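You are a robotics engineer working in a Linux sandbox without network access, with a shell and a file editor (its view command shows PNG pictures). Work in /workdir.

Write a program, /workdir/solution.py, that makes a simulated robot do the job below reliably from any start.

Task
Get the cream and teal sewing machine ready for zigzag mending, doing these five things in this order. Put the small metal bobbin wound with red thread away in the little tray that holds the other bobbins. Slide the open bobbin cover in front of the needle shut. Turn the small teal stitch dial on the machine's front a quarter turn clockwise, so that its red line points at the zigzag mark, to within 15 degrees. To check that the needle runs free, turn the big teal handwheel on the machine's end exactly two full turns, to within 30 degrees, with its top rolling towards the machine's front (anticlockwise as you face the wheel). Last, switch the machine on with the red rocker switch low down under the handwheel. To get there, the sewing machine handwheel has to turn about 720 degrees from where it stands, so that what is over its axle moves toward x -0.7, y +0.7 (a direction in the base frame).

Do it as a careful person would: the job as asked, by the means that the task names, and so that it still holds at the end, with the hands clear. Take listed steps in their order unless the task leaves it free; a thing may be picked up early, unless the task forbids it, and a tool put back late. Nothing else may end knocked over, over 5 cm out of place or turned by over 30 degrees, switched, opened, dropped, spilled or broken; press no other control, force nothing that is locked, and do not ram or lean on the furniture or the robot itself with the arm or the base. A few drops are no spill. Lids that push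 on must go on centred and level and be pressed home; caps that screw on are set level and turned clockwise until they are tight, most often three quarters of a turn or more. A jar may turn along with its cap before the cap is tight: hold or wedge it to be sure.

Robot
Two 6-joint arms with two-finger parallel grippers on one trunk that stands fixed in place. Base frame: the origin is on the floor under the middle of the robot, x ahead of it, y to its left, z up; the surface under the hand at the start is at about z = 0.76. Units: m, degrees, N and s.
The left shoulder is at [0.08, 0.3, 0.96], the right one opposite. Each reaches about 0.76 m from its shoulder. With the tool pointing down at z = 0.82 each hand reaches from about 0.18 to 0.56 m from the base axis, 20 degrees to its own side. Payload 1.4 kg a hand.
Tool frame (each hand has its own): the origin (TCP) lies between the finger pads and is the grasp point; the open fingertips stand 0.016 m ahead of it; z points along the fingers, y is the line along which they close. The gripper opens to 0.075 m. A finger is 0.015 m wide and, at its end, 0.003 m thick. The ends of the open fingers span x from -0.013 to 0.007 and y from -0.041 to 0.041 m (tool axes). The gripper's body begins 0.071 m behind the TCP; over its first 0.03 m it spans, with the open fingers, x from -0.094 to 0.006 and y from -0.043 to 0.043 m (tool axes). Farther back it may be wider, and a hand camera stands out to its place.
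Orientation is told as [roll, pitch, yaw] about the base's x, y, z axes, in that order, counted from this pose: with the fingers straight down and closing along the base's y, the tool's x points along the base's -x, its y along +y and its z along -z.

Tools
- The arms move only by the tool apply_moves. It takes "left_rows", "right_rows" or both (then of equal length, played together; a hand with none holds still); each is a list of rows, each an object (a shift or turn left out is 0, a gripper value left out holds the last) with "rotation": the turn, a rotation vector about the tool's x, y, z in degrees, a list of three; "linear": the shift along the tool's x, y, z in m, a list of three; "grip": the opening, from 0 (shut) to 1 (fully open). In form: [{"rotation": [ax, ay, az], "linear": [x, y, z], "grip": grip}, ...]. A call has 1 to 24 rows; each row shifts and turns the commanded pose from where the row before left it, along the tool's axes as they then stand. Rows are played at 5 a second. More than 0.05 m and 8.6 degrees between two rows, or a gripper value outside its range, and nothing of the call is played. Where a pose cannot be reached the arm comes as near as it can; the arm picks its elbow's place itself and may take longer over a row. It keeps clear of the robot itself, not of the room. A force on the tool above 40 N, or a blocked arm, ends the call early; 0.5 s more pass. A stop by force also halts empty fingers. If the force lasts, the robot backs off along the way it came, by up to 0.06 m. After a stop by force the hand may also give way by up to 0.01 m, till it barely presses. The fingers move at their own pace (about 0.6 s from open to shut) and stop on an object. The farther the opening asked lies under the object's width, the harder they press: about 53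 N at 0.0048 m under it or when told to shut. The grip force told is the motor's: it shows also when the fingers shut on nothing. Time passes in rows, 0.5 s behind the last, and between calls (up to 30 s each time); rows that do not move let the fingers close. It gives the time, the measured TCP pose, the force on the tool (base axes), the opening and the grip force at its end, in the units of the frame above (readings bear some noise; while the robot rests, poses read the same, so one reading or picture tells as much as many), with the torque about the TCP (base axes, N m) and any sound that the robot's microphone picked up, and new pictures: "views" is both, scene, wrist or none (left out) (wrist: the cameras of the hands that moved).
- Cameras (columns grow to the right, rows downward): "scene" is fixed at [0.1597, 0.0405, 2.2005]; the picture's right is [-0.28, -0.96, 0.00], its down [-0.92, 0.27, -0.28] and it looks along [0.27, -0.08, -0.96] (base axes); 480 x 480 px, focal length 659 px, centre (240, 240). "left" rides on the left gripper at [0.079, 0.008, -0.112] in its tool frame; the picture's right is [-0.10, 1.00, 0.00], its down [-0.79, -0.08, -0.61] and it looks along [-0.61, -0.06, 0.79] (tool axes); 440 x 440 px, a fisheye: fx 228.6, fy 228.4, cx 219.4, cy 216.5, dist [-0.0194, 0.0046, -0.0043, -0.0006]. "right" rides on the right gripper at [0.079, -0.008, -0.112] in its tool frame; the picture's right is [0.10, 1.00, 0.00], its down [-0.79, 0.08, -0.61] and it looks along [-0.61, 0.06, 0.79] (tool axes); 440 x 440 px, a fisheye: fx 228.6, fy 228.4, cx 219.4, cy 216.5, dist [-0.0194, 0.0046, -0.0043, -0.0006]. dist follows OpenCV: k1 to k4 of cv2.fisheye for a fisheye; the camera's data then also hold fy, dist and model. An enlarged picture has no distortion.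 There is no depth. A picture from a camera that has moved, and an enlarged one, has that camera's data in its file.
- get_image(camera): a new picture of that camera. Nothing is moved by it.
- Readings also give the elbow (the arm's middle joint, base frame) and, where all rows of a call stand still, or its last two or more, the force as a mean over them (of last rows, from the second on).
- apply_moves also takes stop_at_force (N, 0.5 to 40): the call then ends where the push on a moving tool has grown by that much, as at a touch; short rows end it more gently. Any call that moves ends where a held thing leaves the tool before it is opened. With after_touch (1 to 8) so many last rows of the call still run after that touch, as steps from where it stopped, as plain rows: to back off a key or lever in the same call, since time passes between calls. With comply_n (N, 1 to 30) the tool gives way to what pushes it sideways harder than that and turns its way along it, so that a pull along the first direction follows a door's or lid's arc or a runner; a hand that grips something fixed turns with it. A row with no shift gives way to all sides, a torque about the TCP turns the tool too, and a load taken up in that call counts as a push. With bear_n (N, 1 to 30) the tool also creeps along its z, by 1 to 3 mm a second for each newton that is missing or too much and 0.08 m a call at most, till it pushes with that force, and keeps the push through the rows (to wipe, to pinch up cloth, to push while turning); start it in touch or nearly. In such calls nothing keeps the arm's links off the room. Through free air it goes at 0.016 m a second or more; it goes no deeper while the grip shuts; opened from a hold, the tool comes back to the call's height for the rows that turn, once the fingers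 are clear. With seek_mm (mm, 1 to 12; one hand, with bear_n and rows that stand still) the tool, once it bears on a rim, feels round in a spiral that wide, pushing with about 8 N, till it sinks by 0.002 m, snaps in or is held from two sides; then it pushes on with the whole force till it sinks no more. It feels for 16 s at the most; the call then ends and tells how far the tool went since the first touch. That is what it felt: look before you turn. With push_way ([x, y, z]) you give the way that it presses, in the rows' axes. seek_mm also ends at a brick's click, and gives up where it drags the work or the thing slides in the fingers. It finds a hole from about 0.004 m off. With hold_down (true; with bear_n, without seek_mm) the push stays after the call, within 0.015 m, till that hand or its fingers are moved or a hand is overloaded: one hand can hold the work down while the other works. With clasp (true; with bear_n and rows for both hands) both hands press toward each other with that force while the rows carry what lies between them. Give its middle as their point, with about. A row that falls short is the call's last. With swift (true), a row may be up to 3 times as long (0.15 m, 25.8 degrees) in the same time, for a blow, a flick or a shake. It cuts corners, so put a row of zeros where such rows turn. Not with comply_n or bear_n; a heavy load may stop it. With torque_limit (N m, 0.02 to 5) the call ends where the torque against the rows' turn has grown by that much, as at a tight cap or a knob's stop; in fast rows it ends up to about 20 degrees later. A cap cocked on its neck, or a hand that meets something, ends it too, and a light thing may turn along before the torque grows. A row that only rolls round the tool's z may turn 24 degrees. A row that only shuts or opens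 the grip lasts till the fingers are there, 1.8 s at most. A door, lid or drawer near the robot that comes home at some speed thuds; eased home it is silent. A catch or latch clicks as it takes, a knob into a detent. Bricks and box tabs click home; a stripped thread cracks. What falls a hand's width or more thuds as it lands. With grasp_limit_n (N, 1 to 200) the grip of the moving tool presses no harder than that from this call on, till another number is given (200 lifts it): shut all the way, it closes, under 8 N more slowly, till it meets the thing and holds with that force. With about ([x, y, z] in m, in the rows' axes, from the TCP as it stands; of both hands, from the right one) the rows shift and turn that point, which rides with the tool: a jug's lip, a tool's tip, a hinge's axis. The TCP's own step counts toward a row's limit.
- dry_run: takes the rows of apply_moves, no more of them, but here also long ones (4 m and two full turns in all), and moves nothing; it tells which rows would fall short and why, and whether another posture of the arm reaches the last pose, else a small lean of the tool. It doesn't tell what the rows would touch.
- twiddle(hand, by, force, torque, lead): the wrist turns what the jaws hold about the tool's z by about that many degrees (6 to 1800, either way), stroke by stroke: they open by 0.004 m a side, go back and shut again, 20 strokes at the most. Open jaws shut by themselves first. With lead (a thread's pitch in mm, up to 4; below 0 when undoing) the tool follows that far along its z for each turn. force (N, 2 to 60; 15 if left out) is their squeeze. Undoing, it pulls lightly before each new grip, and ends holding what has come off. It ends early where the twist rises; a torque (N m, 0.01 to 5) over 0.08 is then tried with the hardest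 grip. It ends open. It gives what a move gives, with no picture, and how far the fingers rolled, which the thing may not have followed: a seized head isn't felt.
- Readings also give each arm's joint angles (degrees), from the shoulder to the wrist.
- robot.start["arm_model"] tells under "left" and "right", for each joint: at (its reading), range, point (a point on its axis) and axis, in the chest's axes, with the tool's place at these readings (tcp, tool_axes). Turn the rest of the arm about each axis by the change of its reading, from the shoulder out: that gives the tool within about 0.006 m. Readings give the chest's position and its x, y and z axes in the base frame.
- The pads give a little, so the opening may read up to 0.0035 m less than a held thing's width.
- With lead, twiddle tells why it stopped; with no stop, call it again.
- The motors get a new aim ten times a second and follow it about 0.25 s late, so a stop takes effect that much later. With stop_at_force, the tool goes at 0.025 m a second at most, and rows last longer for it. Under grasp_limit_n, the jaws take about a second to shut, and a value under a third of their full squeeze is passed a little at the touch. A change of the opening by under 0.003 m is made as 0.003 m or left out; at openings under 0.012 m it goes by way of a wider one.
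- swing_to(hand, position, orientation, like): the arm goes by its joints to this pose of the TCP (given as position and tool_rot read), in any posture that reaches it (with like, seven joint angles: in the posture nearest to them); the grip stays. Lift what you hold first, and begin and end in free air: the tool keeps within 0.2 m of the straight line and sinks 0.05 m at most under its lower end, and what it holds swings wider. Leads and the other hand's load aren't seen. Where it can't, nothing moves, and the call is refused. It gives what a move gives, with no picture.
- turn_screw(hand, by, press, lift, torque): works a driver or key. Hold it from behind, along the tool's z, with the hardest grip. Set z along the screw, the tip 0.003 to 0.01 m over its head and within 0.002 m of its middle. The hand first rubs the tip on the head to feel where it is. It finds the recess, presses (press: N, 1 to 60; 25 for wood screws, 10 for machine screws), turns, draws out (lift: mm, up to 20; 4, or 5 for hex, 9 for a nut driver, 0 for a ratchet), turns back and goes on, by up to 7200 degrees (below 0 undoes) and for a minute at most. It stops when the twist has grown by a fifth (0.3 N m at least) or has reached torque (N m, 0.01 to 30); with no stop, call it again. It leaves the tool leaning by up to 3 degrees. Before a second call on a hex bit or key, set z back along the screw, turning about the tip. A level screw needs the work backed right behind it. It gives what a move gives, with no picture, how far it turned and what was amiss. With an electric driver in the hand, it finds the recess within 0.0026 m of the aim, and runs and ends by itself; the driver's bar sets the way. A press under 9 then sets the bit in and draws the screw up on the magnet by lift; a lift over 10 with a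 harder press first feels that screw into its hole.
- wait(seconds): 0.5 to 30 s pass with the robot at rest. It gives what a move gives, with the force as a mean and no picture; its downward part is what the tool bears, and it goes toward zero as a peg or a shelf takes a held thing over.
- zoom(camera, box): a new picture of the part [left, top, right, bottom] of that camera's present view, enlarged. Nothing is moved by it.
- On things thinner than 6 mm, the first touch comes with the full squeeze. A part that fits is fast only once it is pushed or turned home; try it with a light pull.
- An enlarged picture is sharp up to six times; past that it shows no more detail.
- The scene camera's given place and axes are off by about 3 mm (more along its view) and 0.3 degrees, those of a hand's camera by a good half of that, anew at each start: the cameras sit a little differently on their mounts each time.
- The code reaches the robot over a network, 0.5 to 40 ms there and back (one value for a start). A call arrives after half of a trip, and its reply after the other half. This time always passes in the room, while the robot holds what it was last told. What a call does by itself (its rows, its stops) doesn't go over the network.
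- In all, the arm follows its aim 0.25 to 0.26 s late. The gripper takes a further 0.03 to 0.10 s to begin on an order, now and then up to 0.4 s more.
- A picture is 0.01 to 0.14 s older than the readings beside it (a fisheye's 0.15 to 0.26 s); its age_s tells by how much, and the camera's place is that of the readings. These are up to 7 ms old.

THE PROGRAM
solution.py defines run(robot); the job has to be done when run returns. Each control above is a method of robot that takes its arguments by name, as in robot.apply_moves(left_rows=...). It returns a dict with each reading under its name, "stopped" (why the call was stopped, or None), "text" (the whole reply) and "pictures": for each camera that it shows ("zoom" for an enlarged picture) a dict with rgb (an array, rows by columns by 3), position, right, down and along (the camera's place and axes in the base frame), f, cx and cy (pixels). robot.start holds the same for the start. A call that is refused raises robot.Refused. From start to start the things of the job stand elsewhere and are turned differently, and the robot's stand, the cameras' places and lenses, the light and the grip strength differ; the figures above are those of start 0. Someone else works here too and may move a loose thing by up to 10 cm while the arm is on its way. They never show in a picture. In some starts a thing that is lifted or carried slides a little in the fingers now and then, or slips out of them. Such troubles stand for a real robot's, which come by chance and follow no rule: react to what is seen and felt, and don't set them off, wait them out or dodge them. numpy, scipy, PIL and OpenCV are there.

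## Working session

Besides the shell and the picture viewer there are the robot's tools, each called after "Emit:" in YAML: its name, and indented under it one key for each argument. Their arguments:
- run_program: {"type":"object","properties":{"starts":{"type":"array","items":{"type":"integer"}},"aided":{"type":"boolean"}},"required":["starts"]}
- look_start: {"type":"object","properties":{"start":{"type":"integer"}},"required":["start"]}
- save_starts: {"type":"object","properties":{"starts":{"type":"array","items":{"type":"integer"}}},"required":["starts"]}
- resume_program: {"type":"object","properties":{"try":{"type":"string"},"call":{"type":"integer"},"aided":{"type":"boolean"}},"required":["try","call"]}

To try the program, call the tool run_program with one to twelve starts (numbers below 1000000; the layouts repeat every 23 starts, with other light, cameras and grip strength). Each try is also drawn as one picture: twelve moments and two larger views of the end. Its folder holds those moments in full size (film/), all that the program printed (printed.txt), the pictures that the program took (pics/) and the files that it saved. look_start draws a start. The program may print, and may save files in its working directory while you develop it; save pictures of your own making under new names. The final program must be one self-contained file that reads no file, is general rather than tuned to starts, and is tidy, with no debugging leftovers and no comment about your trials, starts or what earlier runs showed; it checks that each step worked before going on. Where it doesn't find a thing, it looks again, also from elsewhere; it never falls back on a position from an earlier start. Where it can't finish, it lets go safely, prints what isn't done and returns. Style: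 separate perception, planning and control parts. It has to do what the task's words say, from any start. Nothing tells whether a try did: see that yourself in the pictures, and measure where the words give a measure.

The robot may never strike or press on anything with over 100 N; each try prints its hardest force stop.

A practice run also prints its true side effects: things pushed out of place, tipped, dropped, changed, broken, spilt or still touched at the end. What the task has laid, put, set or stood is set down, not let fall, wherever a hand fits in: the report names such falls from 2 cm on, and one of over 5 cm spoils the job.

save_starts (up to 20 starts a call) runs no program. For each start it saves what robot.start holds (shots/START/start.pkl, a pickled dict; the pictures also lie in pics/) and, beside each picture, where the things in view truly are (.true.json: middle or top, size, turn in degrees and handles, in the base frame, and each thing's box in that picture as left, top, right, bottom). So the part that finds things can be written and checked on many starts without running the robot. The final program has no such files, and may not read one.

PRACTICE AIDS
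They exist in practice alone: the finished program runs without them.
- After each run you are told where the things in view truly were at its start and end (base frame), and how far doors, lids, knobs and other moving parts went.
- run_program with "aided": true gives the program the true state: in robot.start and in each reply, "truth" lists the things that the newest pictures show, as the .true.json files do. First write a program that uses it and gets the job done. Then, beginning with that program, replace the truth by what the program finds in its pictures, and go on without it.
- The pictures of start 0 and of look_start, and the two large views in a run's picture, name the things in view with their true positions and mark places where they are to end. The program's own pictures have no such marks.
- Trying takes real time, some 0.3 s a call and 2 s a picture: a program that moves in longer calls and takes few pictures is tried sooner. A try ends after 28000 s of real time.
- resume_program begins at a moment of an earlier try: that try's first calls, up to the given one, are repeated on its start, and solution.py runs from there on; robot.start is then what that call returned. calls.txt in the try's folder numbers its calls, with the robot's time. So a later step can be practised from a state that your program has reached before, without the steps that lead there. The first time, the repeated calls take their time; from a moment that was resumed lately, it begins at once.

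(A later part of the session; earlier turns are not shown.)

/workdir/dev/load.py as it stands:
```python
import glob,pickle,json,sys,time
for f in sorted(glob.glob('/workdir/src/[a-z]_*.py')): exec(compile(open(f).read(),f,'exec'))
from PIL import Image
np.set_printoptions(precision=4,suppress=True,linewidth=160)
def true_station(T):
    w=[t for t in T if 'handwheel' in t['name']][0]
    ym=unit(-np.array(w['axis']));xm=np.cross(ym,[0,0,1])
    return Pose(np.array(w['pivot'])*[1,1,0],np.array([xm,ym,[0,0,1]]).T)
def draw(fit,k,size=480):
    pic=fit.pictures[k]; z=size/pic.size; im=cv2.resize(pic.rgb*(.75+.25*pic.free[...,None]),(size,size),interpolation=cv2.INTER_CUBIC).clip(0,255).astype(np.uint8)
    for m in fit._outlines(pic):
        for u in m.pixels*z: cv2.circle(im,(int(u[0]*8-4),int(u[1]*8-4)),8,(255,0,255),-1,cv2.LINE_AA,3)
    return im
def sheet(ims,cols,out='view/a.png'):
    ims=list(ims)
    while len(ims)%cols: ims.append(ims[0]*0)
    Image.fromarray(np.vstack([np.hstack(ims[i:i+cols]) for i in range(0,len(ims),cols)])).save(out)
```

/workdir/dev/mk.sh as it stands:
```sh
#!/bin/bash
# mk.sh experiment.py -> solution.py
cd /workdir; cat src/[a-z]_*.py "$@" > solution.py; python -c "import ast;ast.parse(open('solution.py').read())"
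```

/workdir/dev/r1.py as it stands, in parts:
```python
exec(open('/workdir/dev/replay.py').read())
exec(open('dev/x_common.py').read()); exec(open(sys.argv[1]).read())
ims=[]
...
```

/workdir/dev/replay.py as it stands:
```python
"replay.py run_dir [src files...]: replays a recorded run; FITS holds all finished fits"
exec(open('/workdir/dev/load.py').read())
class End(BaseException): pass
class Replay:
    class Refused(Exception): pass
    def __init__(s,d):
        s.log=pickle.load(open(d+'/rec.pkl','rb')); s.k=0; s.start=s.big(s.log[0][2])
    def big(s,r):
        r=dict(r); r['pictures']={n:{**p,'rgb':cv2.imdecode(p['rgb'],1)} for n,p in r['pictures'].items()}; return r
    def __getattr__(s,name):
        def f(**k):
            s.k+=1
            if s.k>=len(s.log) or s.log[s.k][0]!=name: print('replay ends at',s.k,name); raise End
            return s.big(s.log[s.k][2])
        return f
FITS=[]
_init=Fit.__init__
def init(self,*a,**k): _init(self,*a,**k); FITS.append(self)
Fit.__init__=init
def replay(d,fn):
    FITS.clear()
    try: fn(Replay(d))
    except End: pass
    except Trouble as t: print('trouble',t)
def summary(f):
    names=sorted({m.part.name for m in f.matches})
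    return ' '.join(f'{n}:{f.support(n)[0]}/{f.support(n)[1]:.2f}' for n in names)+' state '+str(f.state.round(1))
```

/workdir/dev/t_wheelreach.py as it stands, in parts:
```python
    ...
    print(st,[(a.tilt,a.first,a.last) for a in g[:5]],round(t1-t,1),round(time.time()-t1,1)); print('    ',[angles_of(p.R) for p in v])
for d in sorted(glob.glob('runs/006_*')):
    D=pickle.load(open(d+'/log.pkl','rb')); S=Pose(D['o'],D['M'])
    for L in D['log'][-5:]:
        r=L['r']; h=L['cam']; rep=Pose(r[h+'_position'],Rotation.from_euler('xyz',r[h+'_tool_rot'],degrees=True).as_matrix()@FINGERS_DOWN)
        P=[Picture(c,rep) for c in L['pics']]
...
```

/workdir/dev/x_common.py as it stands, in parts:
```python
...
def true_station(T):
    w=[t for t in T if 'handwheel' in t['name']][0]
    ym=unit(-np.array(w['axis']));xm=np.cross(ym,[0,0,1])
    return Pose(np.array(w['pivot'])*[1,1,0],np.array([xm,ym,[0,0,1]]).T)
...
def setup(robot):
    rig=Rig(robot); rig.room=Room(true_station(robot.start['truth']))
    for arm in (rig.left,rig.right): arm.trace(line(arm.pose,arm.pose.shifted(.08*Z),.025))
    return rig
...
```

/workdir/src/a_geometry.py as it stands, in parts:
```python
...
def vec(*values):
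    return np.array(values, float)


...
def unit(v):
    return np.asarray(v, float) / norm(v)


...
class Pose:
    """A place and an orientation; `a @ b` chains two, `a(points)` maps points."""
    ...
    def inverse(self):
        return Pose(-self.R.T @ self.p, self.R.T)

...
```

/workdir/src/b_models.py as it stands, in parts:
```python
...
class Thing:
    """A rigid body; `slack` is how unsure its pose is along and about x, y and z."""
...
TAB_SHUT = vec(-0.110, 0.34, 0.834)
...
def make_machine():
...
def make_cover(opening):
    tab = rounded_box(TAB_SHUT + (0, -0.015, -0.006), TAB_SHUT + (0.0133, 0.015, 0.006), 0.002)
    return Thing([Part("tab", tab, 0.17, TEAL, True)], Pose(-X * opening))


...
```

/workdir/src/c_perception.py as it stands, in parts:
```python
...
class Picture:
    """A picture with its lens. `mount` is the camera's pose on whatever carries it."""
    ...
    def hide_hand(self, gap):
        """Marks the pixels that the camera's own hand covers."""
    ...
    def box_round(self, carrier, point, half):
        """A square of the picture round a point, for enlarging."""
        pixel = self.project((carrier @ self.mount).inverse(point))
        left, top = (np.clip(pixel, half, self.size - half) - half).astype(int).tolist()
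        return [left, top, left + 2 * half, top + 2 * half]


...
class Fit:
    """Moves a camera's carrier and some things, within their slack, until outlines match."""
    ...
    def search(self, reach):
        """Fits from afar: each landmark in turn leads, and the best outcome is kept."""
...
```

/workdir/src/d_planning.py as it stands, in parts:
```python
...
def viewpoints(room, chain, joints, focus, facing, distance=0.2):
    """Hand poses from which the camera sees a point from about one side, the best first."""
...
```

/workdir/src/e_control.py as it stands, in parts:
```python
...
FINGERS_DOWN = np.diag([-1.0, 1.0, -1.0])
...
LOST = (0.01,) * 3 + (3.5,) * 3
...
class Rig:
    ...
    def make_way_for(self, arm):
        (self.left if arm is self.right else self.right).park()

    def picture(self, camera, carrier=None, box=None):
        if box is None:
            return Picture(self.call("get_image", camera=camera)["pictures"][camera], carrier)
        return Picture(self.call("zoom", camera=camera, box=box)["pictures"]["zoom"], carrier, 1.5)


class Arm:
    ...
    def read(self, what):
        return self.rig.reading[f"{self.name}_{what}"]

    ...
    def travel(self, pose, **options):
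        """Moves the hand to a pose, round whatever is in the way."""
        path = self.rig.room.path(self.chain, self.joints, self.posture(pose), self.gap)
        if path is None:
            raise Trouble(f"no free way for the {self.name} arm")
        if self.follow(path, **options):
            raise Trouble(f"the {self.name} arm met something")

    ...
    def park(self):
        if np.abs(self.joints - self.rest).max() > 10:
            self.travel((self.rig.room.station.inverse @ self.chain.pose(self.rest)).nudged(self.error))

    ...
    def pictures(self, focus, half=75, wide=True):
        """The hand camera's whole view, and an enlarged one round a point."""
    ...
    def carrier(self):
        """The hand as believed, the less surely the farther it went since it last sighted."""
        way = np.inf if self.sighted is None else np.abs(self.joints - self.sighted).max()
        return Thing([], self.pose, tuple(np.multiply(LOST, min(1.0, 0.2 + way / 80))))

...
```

View /workdir/view/a.png

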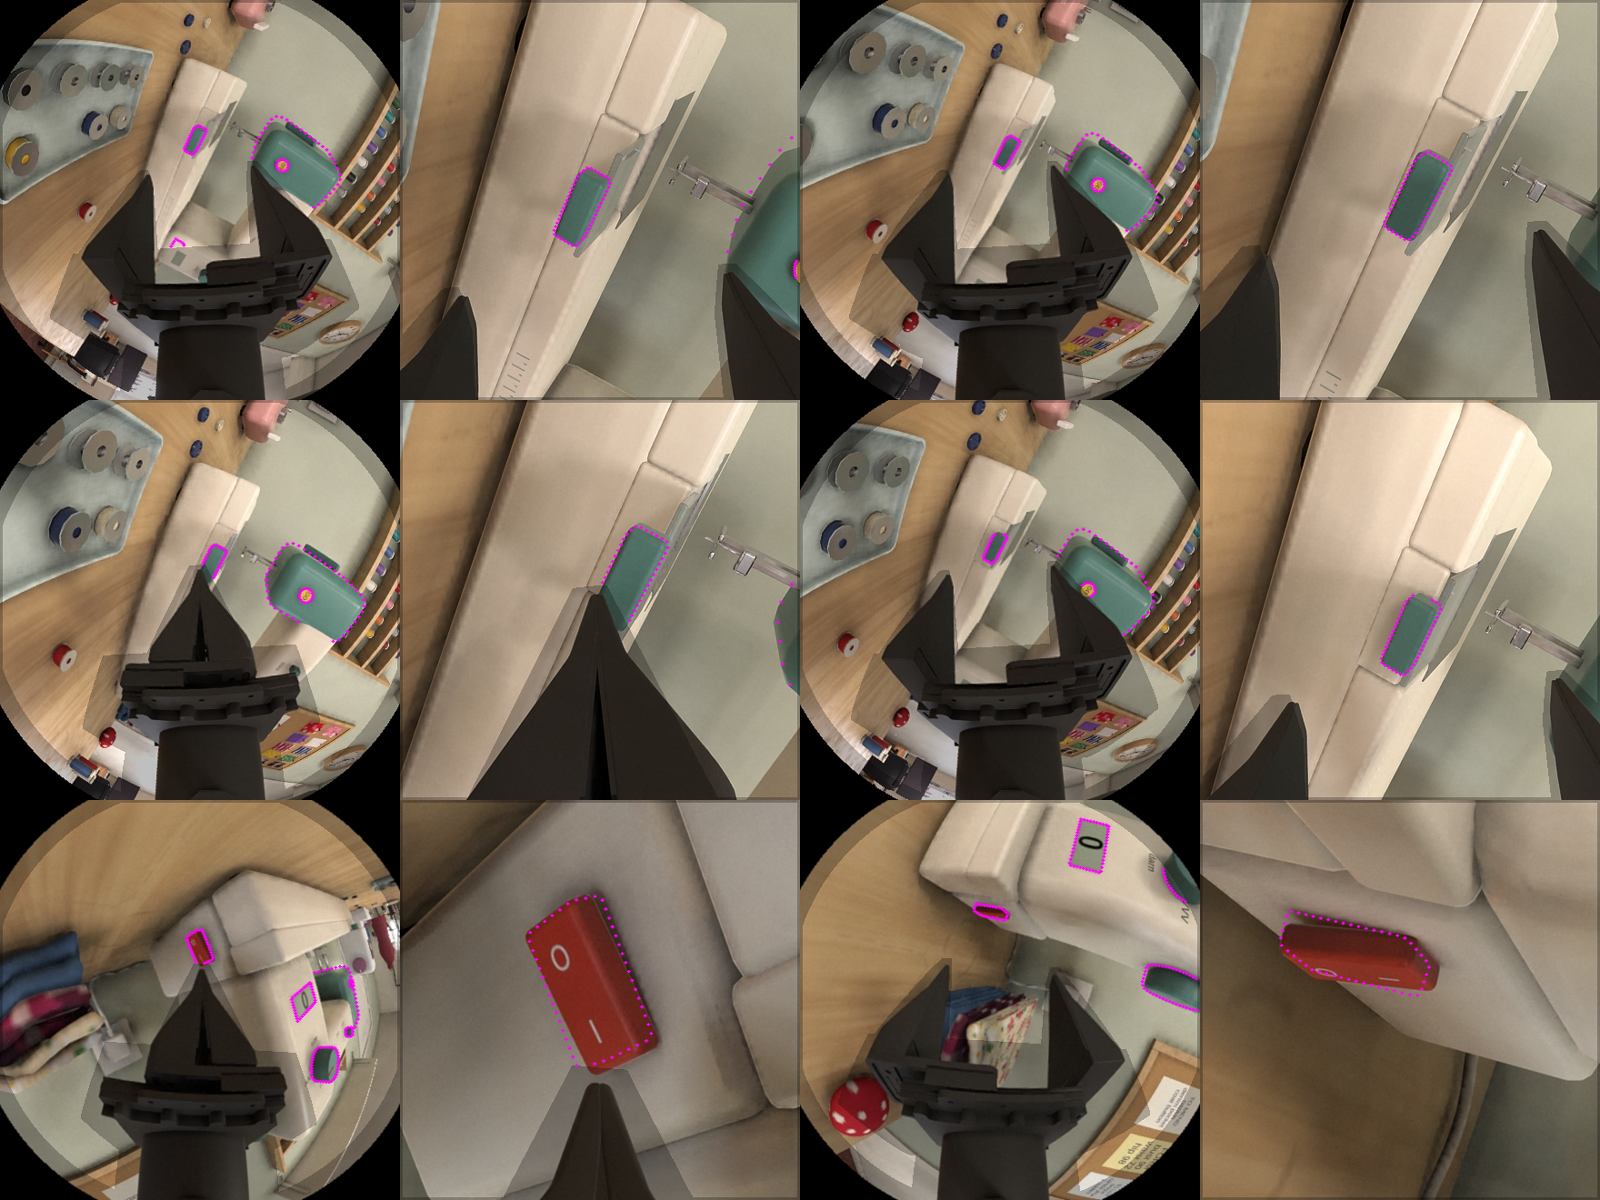

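```bash
cd /workdir; cat > dev/t_tab.py <<'E'
exec(open('/workdir/dev/replay.py').read())
exec(open('dev/x_common.py').read()); exec(open('dev/x3.py').read())
import io,contextlib
with contextlib.redirect_stdout(io.StringIO()): replay('runs/012_start21',main)
V=[(f.pictures,FITS[0].carrier.pose if 0 else f.carrier.pose,o) for f,o in zip(FITS[:4],(.042,.042,.042,0))]
for d in sorted(glob.glob('runs/006_*')):
    D=pickle.load(open(d+'/log.pkl','rb')); S=Pose(D['o'],D['M'])
    for L in D['log'][3:6]:
        r=L['r']; h=L['cam']; rep=Pose(r[h+'_position'],Rotation.from_euler('xyz',r[h+'_tool_rot'],degrees=True).as_matrix()@FINGERS_DOWN)
        P=[Picture(c,rep,g) for c,g in zip(L['pics'],(1,1.5))]
        for p in P: p.hide_hand(.075)
        V.append((P,S.inverse@rep,.042))
pickle.dump(V,open('dev/tabviews.pkl','wb'))
ims=[]
for P,C,o in V:
    f=Fit(P,Thing([],C,LOST),[make_machine(),make_cover(o)]).search(25); print(summary(f))
    ims+=[draw(f,0,400),draw(f,1,400)]
sheet([ims[i] for i in (0,1,6,7,10,11,12,13,16,17,24,25)],4)
E
python dev/t_tab.py
```

```text
button:4/0.31 display:0/0.00 head:13/0.30 tab:74/0.97 state [-1.   1.2  1.1 -0.4 -0.5 -1.6]
button:6/0.43 head:6/0.18 tab:72/0.91 state [-1.8  0.2  0.6 -0.1  1.1 -0.6]
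button:12/0.80 head:27/0.56 tab:56/0.98 state [-0.3 -1.4 -0.1  1.  -0.1  2. ]
button:7/0.70 head:12/0.39 tab:72/0.94 state [-0.4  1.3  0.1 -0.4  0.4 -1.5]
dial:7/0.88 display:16/0.84 tab:23/1.00 state [-1.3 -0.2  0.9  0.6 -0.5 -0.2]
button:13/1.00 display:3/0.60 head:28/0.67 tab:71/0.97 state [-1.   0.1  1.1  0.5 -0.5 -0.2]
button:15/1.00 head:14/0.34 tab:78/1.00 state [-0.9  0.9  1.  -0.4 -0.6 -1.3]
slider:5/0.62 tab:8/1.00 state [ 0.1 -0.1  0.2  0.3 -0.1  0.2]
button:7/1.00 head:26/1.00 tab:75/1.00 state [-0.1 -0.4  0.4  0.1  0.   0.4]
head:18/0.75 tab:79/1.00 state [-0.1 -0.4  0.4  0.1  0.1  0.3]
dial:13/0.93 display:19/0.95 tab:24/1.00 state [-0.2 -0.2 -0.5 -0.4  0.3 -0.1]
button:14/1.00 head:16/0.53 tab:75/1.00 state [ 0.2  0.2 -0.6 -0.3  0.7 -0.3]
button:14/0.93 head:16/0.38 tab:80/1.00 state [ 0.5  0.6 -0.8 -1.   0.6 -1.5]
```

View /workdir/view/a.png

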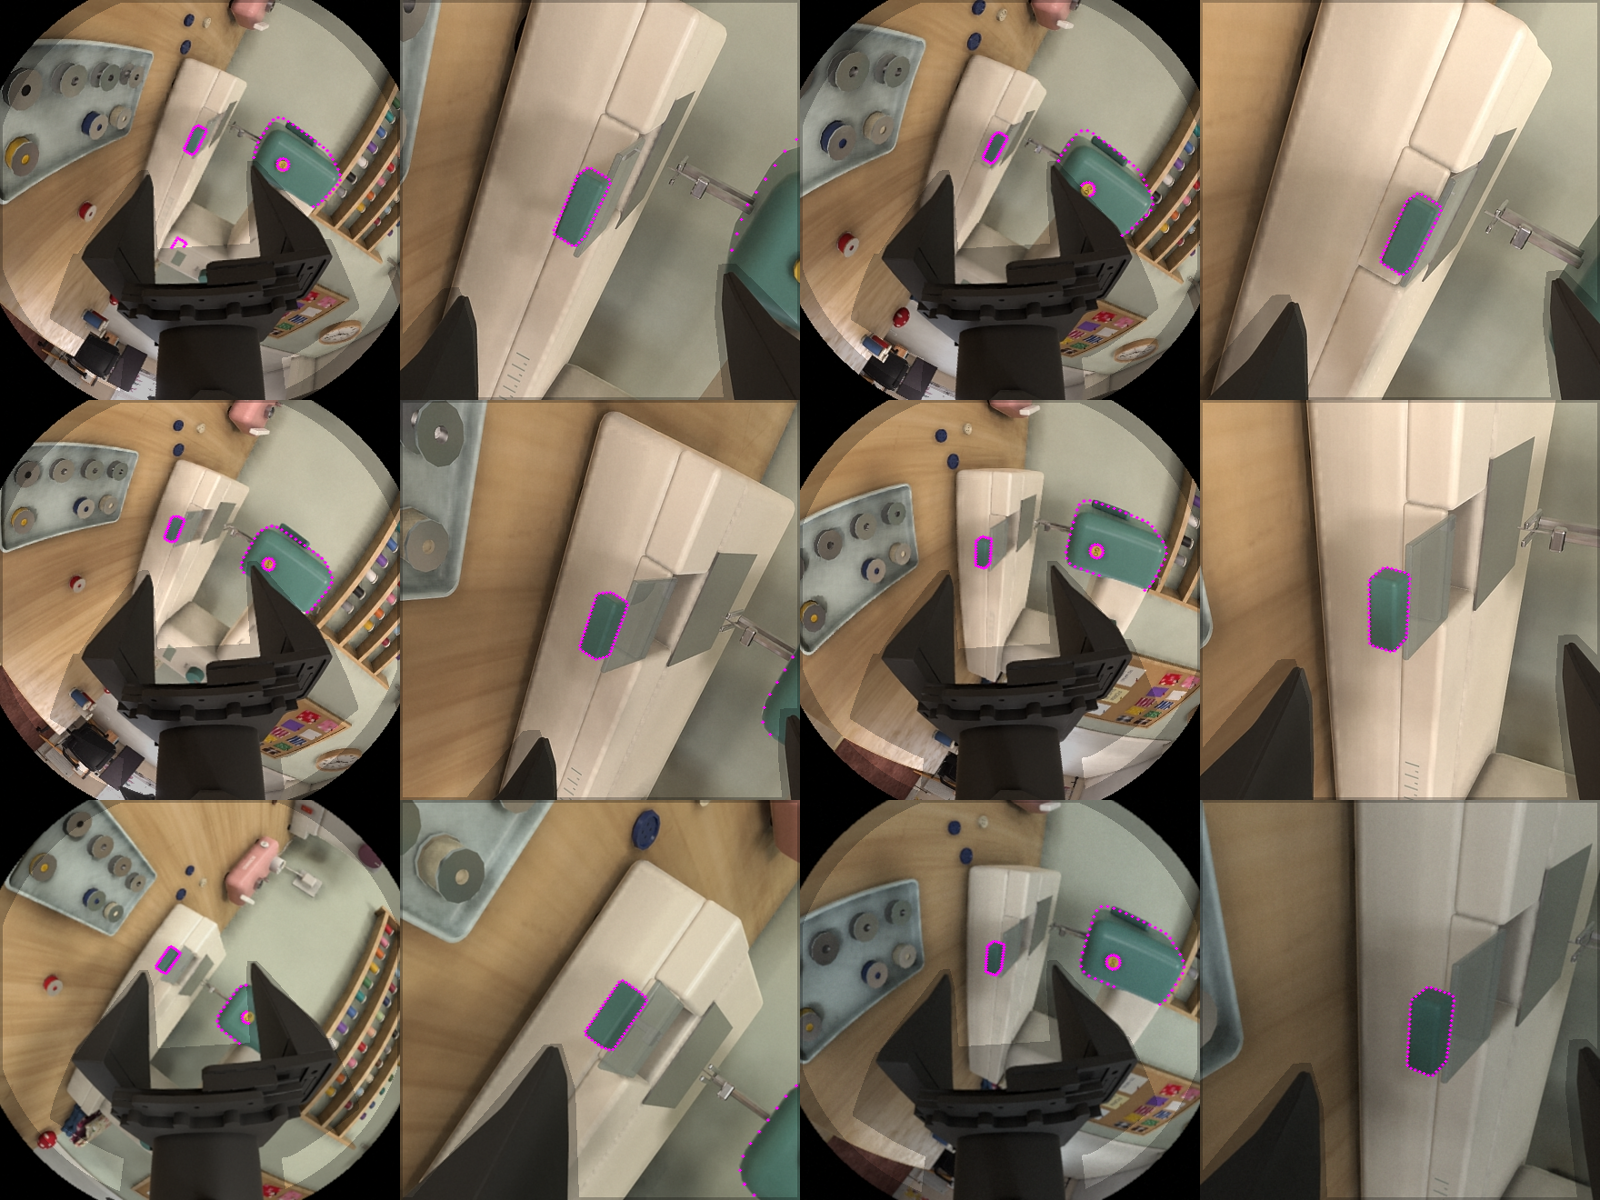

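```bash
cd /workdir; cat > dev/x4.py <<'E'
def main(robot):
    rig=setup(robot); arm=rig.left; rig.make_way_for(arm); rig.room.boxes['tray']=((-.33,.2,.76),(-.17,.42,.777))
    b=[t for t in robot.start['truth'] if t['name']=='bobbin'][0]; B=rig.room.station.inverse(b['centre']); print(B)
    arm.park()
    S=Picture(robot.start['pictures']['scene'])
    rig.picture('scene')
    for P,h in(((-.25,.3,.77),75),((-.05,.2,.95),110)): rig.picture('scene',box=S.box_round(rig.room.station.inverse,vec(*P),h))
    tab=TAB_SHUT-X*.03; T=vec(-.25,.37,.77); H=vec(-.05,.34,.95)
    for P,facing,d,n in ((B,(0,0,1),.24,1),(B,(-.4,0,1),.19,2),(T,(0,0,1),.22,2),(T,(-.6,-.3,1),.2,1),(tab,(-1,0,.1),.2,2),(tab,(-1,0,1.2),.2,2),(tab,(-1,-.7,.6),.2,1),(tab,(-1,.7,.6),.2,1),(H,(-1,0,0),.26,1),(H,(-1,.8,.3),.27,1),(H,(-1,-.6,-.2),.26,1),(H+.07*Z,(-1,0,.8),.27,1)):
        for v in viewpoints(rig.room,arm.chain,arm.joints,P,unit(facing),d)[:n]:
            try: arm.travel(v); arm.pictures(P,85)
            except Trouble as t: print(t)
    arm.park()
E
dev/mk.sh dev/x_common.py dev/x4.py
```

```text
(no output)
```

Emit:
run_program:
  starts: [1,4,2]
  aided: true

```text
start 1: the program ran to its end; ended at 76 s after 59 calls; force stops 0; side effects: none; picture: runs/013_start1/film.png
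truly, at the start (base frame, m): bobbin middle [0.396, 0.276, 0.766], turned 170.0 degrees; bobbin tray top [0.37, 0.37, 0.763], turned 180.0 degrees; sewing machine bobbin cover middle [0.493, 0.34, 0.837], slid to 0.042 (shut 0.0, open 0.042); sewing machine stitch dial middle [0.54, 0.057, 0.96], turned to 0.0 degrees (shut 0.0, open 180.0); sewing machine handwheel middle [0.62, -0.012, 1.0], turned to -0.0 degrees (shut 0.0, open 360.0); sewing machine power switch middle [0.6, -0.004, 0.805], turned to -7.0 degrees (shut -7.0, open 7.0); bobbin middle [0.387, 0.35, 0.77], turned 90.0 degrees; bobbin middle [0.421, 0.35, 0.77], turned 90.0 degrees; bobbin tray middle [0.37, 0.37, 0.766], turned 180.0 degrees; bobbin middle [0.387, 0.39, 0.77], turned 90.0 degrees; bobbin middle [0.421, 0.39, 0.77], turned 90.0 degrees; bobbin middle [0.319, 0.35, 0.77], turned 90.0 degrees; bobbin middle [0.353, 0.39, 0.77], turned 90.0 degrees; bobbin middle [0.319, 0.39, 0.77], turned 90.0 degrees; thread spool middle [0.362, -0.17, 0.786], turned -180.0 degrees; pin cushion middle [0.502, -0.208, 0.78]
truly, at the end (base frame, m): bobbin middle [0.396, 0.276, 0.766], turned 170.0 degrees; bobbin tray top [0.37, 0.37, 0.763], turned 180.0 degrees; sewing machine bobbin cover middle [0.493, 0.34, 0.837], slid to 0.042 (shut 0.0, open 0.042); sewing machine stitch dial middle [0.54, 0.057, 0.96], turned to 0.0 degrees (shut 0.0, open 180.0); sewing machine handwheel middle [0.62, -0.012, 1.0], turned to -0.0 degrees (shut 0.0, open 360.0); sewing machine power switch middle [0.6, -0.004, 0.805], turned to -7.0 degrees (shut -7.0, open 7.0); bobbin middle [0.319, 0.39, 0.77], turned 90.0 degrees; bobbin middle [0.319, 0.35, 0.77], turned 90.0 degrees; bobbin middle [0.353,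 0.39, 0.77], turned 90.0 degrees; sewing machine start button middle [0.562, 0.338, 0.95], slid to -0.0 (shut 0.0, open 0.002); bobbin middle [0.387, 0.39, 0.77], turned 90.0 degrees; bobbin middle [0.387, 0.35, 0.77], turned 90.0 degrees; bobbin tray middle [0.37, 0.37, 0.766], turned 180.0 degrees; bobbin middle [0.421, 0.39, 0.77], turned 90.0 degrees; bobbin middle [0.421, 0.35, 0.77], turned 90.0 degrees; sewing machine speed slider middle [0.56, 0.232, 1.011], slid to 0.0 (shut 0.0, open 0.05)
truly, parts that move: sewing machine bobbin cover slides from 0 (shut) to 42 (open) mm: 42 at the start, 42 to 42 on the way, 42 at the end; sewing machine stitch dial turns from 0 (shut) to 180 (open) degrees: 0 at the start, 0 to 0 on the way, 0 at the end; sewing machine handwheel turns from 0 (shut) to 360 (open) degrees: -0 at the start, -0 to -0 on the way, -0 at the end; sewing machine power switch turns from -7 (shut) to 7 (open) degrees: -7 at the start, -7 to -7 on the way, -7 at the end; sewing machine start button slides from 0 (shut) to 2 (open) mm: -0 at the start, -0 to -0 on the way, -0 at the end; sewing machine speed slider slides from 0 (shut) to 50 (open) mm: 0 at the start, 0 to 0 on the way, 0 at the end; sewing machine foot lever turns from 0 (shut) to 60 (open) degrees: 60 at the start, 60 to 60 on the way, 60 at the end; sewing machine needle bar slides from 0 (shut) to 11 (open) mm: 0 at the start, 0 to 0 on the way, 0 at the end
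[-0.224  0.276  0.766]

start 4: the program ran to its end; ended at 71 s after 58 calls; force stops 0; side effects: none; picture: runs/013_start4/film.png
truly, at the start (base frame, m): bobbin middle [0.6, 0.107, 0.766], turned -54.0 degrees; bobbin tray top [0.665, 0.212, 0.763], turned 135.0 degrees; sewing machine bobbin cover middle [0.73, 0.104, 0.837], slid to 0.042 (shut 0.0, open 0.042); sewing machine stitch dial middle [0.563, -0.129, 0.96], turned to 0.0 degrees (shut 0.0, open 180.0); sewing machine handwheel middle [0.572, -0.234, 1.0], turned to -0.0 degrees (shut 0.0, open 360.0); sewing machine power switch middle [0.563, -0.215, 0.805], turned to -7.0 degrees (shut -7.0, open 7.0); pin cushion middle [0.349, -0.29, 0.78]; folded top middle [0.507, -0.411, 0.836], turned -129.0 degrees; folded shirt middle [0.502, -0.414, 0.813], turned -128.0 degrees; folded jeans middle [0.502, -0.409, 0.78], turned -130.0 degrees; thread spool middle [0.327, -0.143, 0.786], turned 135.0 degrees; thread spool middle [0.277, -0.164, 0.786], turned 135.0 degrees; thread spool middle [0.348, -0.093, 0.786], turned 135.0 degrees; bobbin middle [0.614, 0.234, 0.77], turned 45.0 degrees; bobbin middle [0.643, 0.262, 0.77], turned 45.0 degrees; sewing desk right top drawer middle [0.413, -0.173, 0.623], slid to 0.0 (shut 0.0, open 0.343)
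truly, at the end (base frame, m): bobbin middle [0.6, 0.107, 0.766], turned -54.0 degrees; bobbin tray top [0.665, 0.212, 0.763], turned 135.0 degrees; sewing machine bobbin cover middle [0.73, 0.104, 0.837], slid to 0.042 (shut 0.0, open 0.042); sewing machine stitch dial middle [0.563, -0.129, 0.96], turned to 0.0 degrees (shut 0.0, open 180.0); sewing machine handwheel middle [0.572, -0.234, 1.0], turned to -0.0 degrees (shut 0.0, open 360.0); sewing machine power switch middle [0.563, -0.215, 0.805], turned to -7.0 degrees (shut -7.0, open 7.0); pin cushion middle [0.349, -0.29, 0.78]; folded top middle [0.507, -0.411, 0.836], turned -129.0 degrees; folded shirt middle [0.502, -0.414, 0.813], turned -128.0 degrees; thread spool middle [0.277, -0.164, 0.786], turned 135.0 degrees; folded jeans middle [0.502, -0.409, 0.78], turned -130.0 degrees; thread spool middle [0.327, -0.143, 0.786], turned 135.0 degrees; thread spool middle [0.348, -0.093, 0.786], turned 135.0 degrees; sewing machine plug middle [0.685, -0.43, 0.89], turned -135.0 degrees; bobbin middle [0.614, 0.234, 0.77], turned 45.0 degrees
truly, parts that move: sewing machine bobbin cover slides from 0 (shut) to 42 (open) mm: 42 at the start, 42 to 42 on the way, 42 at the end; sewing machine stitch dial turns from 0 (shut) to 180 (open) degrees: 0 at the start, 0 to 0 on the way, 0 at the end; sewing machine handwheel turns from 0 (shut) to 360 (open) degrees: -0 at the start, -0 to -0 on the way, -0 at the end; sewing machine power switch turns from -7 (shut) to 7 (open) degrees: -7 at the start, -7 to -7 on the way, -7 at the end; sewing desk right top drawer slides from 0 (shut) to 343 (open) mm: 0 at the start, 0 to 0 on the way, 0 at the end; sewing machine speed slider slides from 0 (shut) to 50 (open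) mm: 0 at the start, 0 to 0 on the way, 0 at the end; sewing machine start button slides from 0 (shut) to 2 (open) mm: -0 at the start, -0 to -0 on the way, -0 at the end; sewing machine needle bar slides from 0 (shut) to 11 (open) mm: 0 at the start, 0 to 0 on the way, 0 at the end
[-0.2213  0.2496  0.766 ]

start 2: the program ran to its end; ended at 80 s after 59 calls; force stops 0; side effects: none; picture: runs/013_start2/film.png
truly, at the start (base frame, m): bobbin middle [0.493, 0.232, 0.766], turned -172.0 degrees; bobbin tray top [0.47, 0.32, 0.763], turned 180.0 degrees; sewing machine bobbin cover middle [0.593, 0.29, 0.837], slid to 0.042 (shut 0.0, open 0.042); sewing machine stitch dial middle [0.64, 0.007, 0.96], turned to 0.0 degrees (shut 0.0, open 180.0); sewing machine handwheel middle [0.72, -0.062, 1.0], turned to -0.0 degrees (shut 0.0, open 360.0); sewing machine power switch middle [0.7, -0.054, 0.805], turned to -7.0 degrees (shut -7.0, open 7.0); bobbin middle [0.419, 0.3, 0.77], turned 90.0 degrees; bobbin middle [0.419, 0.34, 0.77], turned 90.0 degrees; bobbin middle [0.453, 0.34, 0.77], turned 90.0 degrees; bobbin tray middle [0.47, 0.32, 0.766], turned 180.0 degrees; thread spool middle [0.462, -0.22, 0.786], turned -180.0 degrees; bobbin middle [0.487, 0.3, 0.77], turned 90.0 degrees; bobbin middle [0.487, 0.34, 0.77], turned 90.0 degrees; bobbin middle [0.521, 0.3, 0.77], turned 90.0 degrees; bobbin middle [0.521, 0.34, 0.77], turned 90.0 degrees; thread spool middle [0.482, -0.17, 0.786], turned -180.0 degrees
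truly, at the end (base frame, m): bobbin middle [0.493, 0.232, 0.766], turned -172.0 degrees; bobbin tray top [0.47, 0.32, 0.763], turned 180.0 degrees; sewing machine bobbin cover middle [0.593, 0.29, 0.837], slid to 0.042 (shut 0.0, open 0.042); sewing machine stitch dial middle [0.64, 0.007, 0.96], turned to 0.0 degrees (shut 0.0, open 180.0); sewing machine handwheel middle [0.72, -0.062, 1.0], turned to -0.0 degrees (shut 0.0, open 360.0); sewing machine power switch middle [0.7, -0.054, 0.805], turned to -7.0 degrees (shut -7.0, open 7.0); bobbin middle [0.419, 0.34, 0.77], turned 90.0 degrees; bobbin middle [0.419, 0.3, 0.77], turned 90.0 degrees; bobbin middle [0.453, 0.34, 0.77], turned 90.0 degrees; bobbin tray middle [0.47, 0.32, 0.766], turned 180.0 degrees; bobbin middle [0.487, 0.34, 0.77], turned 90.0 degrees; bobbin middle [0.487, 0.3, 0.77], turned 90.0 degrees; thread spool middle [0.462, -0.22, 0.786], turned -180.0 degrees; bobbin middle [0.521, 0.34, 0.77], turned 90.0 degrees; bobbin middle [0.521, 0.3, 0.77], turned 90.0 degrees; thread spool middle [0.482, -0.17, 0.786], turned -180.0 degrees
truly, parts that move: sewing machine bobbin cover slides from 0 (shut) to 42 (open) mm: 42 at the start, 42 to 42 on the way, 42 at the end; sewing machine stitch dial turns from 0 (shut) to 180 (open) degrees: 0 at the start, 0 to 0 on the way, 0 at the end; sewing machine handwheel turns from 0 (shut) to 360 (open) degrees: -0 at the start, -0 to -0 on the way, -0 at the end; sewing machine power switch turns from -7 (shut) to 7 (open) degrees: -7 at the start, -7 to -7 on the way, -7 at the end; sewing machine start button slides from 0 (shut) to 2 (open) mm: -0 at the start, -0 to -0 on the way, -0 at the end; sewing machine speed slider slides from 0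 (shut) to 50 (open) mm: 0 at the start, 0 to 0 on the way, 0 at the end; sewing machine needle bar slides from 0 (shut) to 11 (open) mm: 0 at the start, 0 to 0 on the way, 0 at the end; sewing machine presser foot slides from 0 (shut) to 12 (open) mm: 12 at the start, 12 to 12 on the way, 12 at the end
[-0.227  0.282  0.766]
```

```bash
cd /workdir; cat > dev/views.py <<'E'
exec(open('/workdir/dev/replay.py').read())
def views(d):
    "yields dict(cam,pics,pose,gap,B,S) for each wide+zoom pair of a recorded aided run"
    R=Replay(d); S=true_station(R.start['truth']); r=R.start; out=[]
    b=[t for t in R.start['truth'] if t['name']=='bobbin' and t['centre'][2]<.768]; B=S.inverse(b[0]['centre']) if b else None
    for name,k,rep in R.log[1:]:
        rep=R.big(rep)
        if name not in('get_image','zoom'): r=rep; continue
        h=k['camera']
        P=Pose() if h=='scene' else Pose(r[h+'_position'],Rotation.from_euler('xyz',r[h+'_tool_rot'],degrees=True).as_matrix()@FINGERS_DOWN)
        p=Picture(rep['pictures'][h if name=='get_image' else 'zoom'],P,1 if name=='get_image' else 1.5)
        if h!='scene': p.hide_hand(r[h+'_finger_gap'])
        if name=='get_image': out.append(dict(cam=h,pics=[p],pose=S.inverse@P,B=B,S=S,run=d,q=None if h=='scene' else np.delete(r[h+'_joint angles'],2),gap=r.get(h+'_finger_gap')))
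        else: out[-1]['pics'].append(p)
    return out
E
cat > dev/t_v.py <<'E'
exec(open('/workdir/dev/views.py').read())
V=views('runs/013_start1'); ims=[]
for v in V[1:]:
    ims+=[cv2.resize(p.rgb.astype(np.uint8),(266,266),interpolation=cv2.INTER_AREA) for p in v['pics']]
sheet(ims,6)
E
python dev/t_v.py
```

```text
(no output)
```

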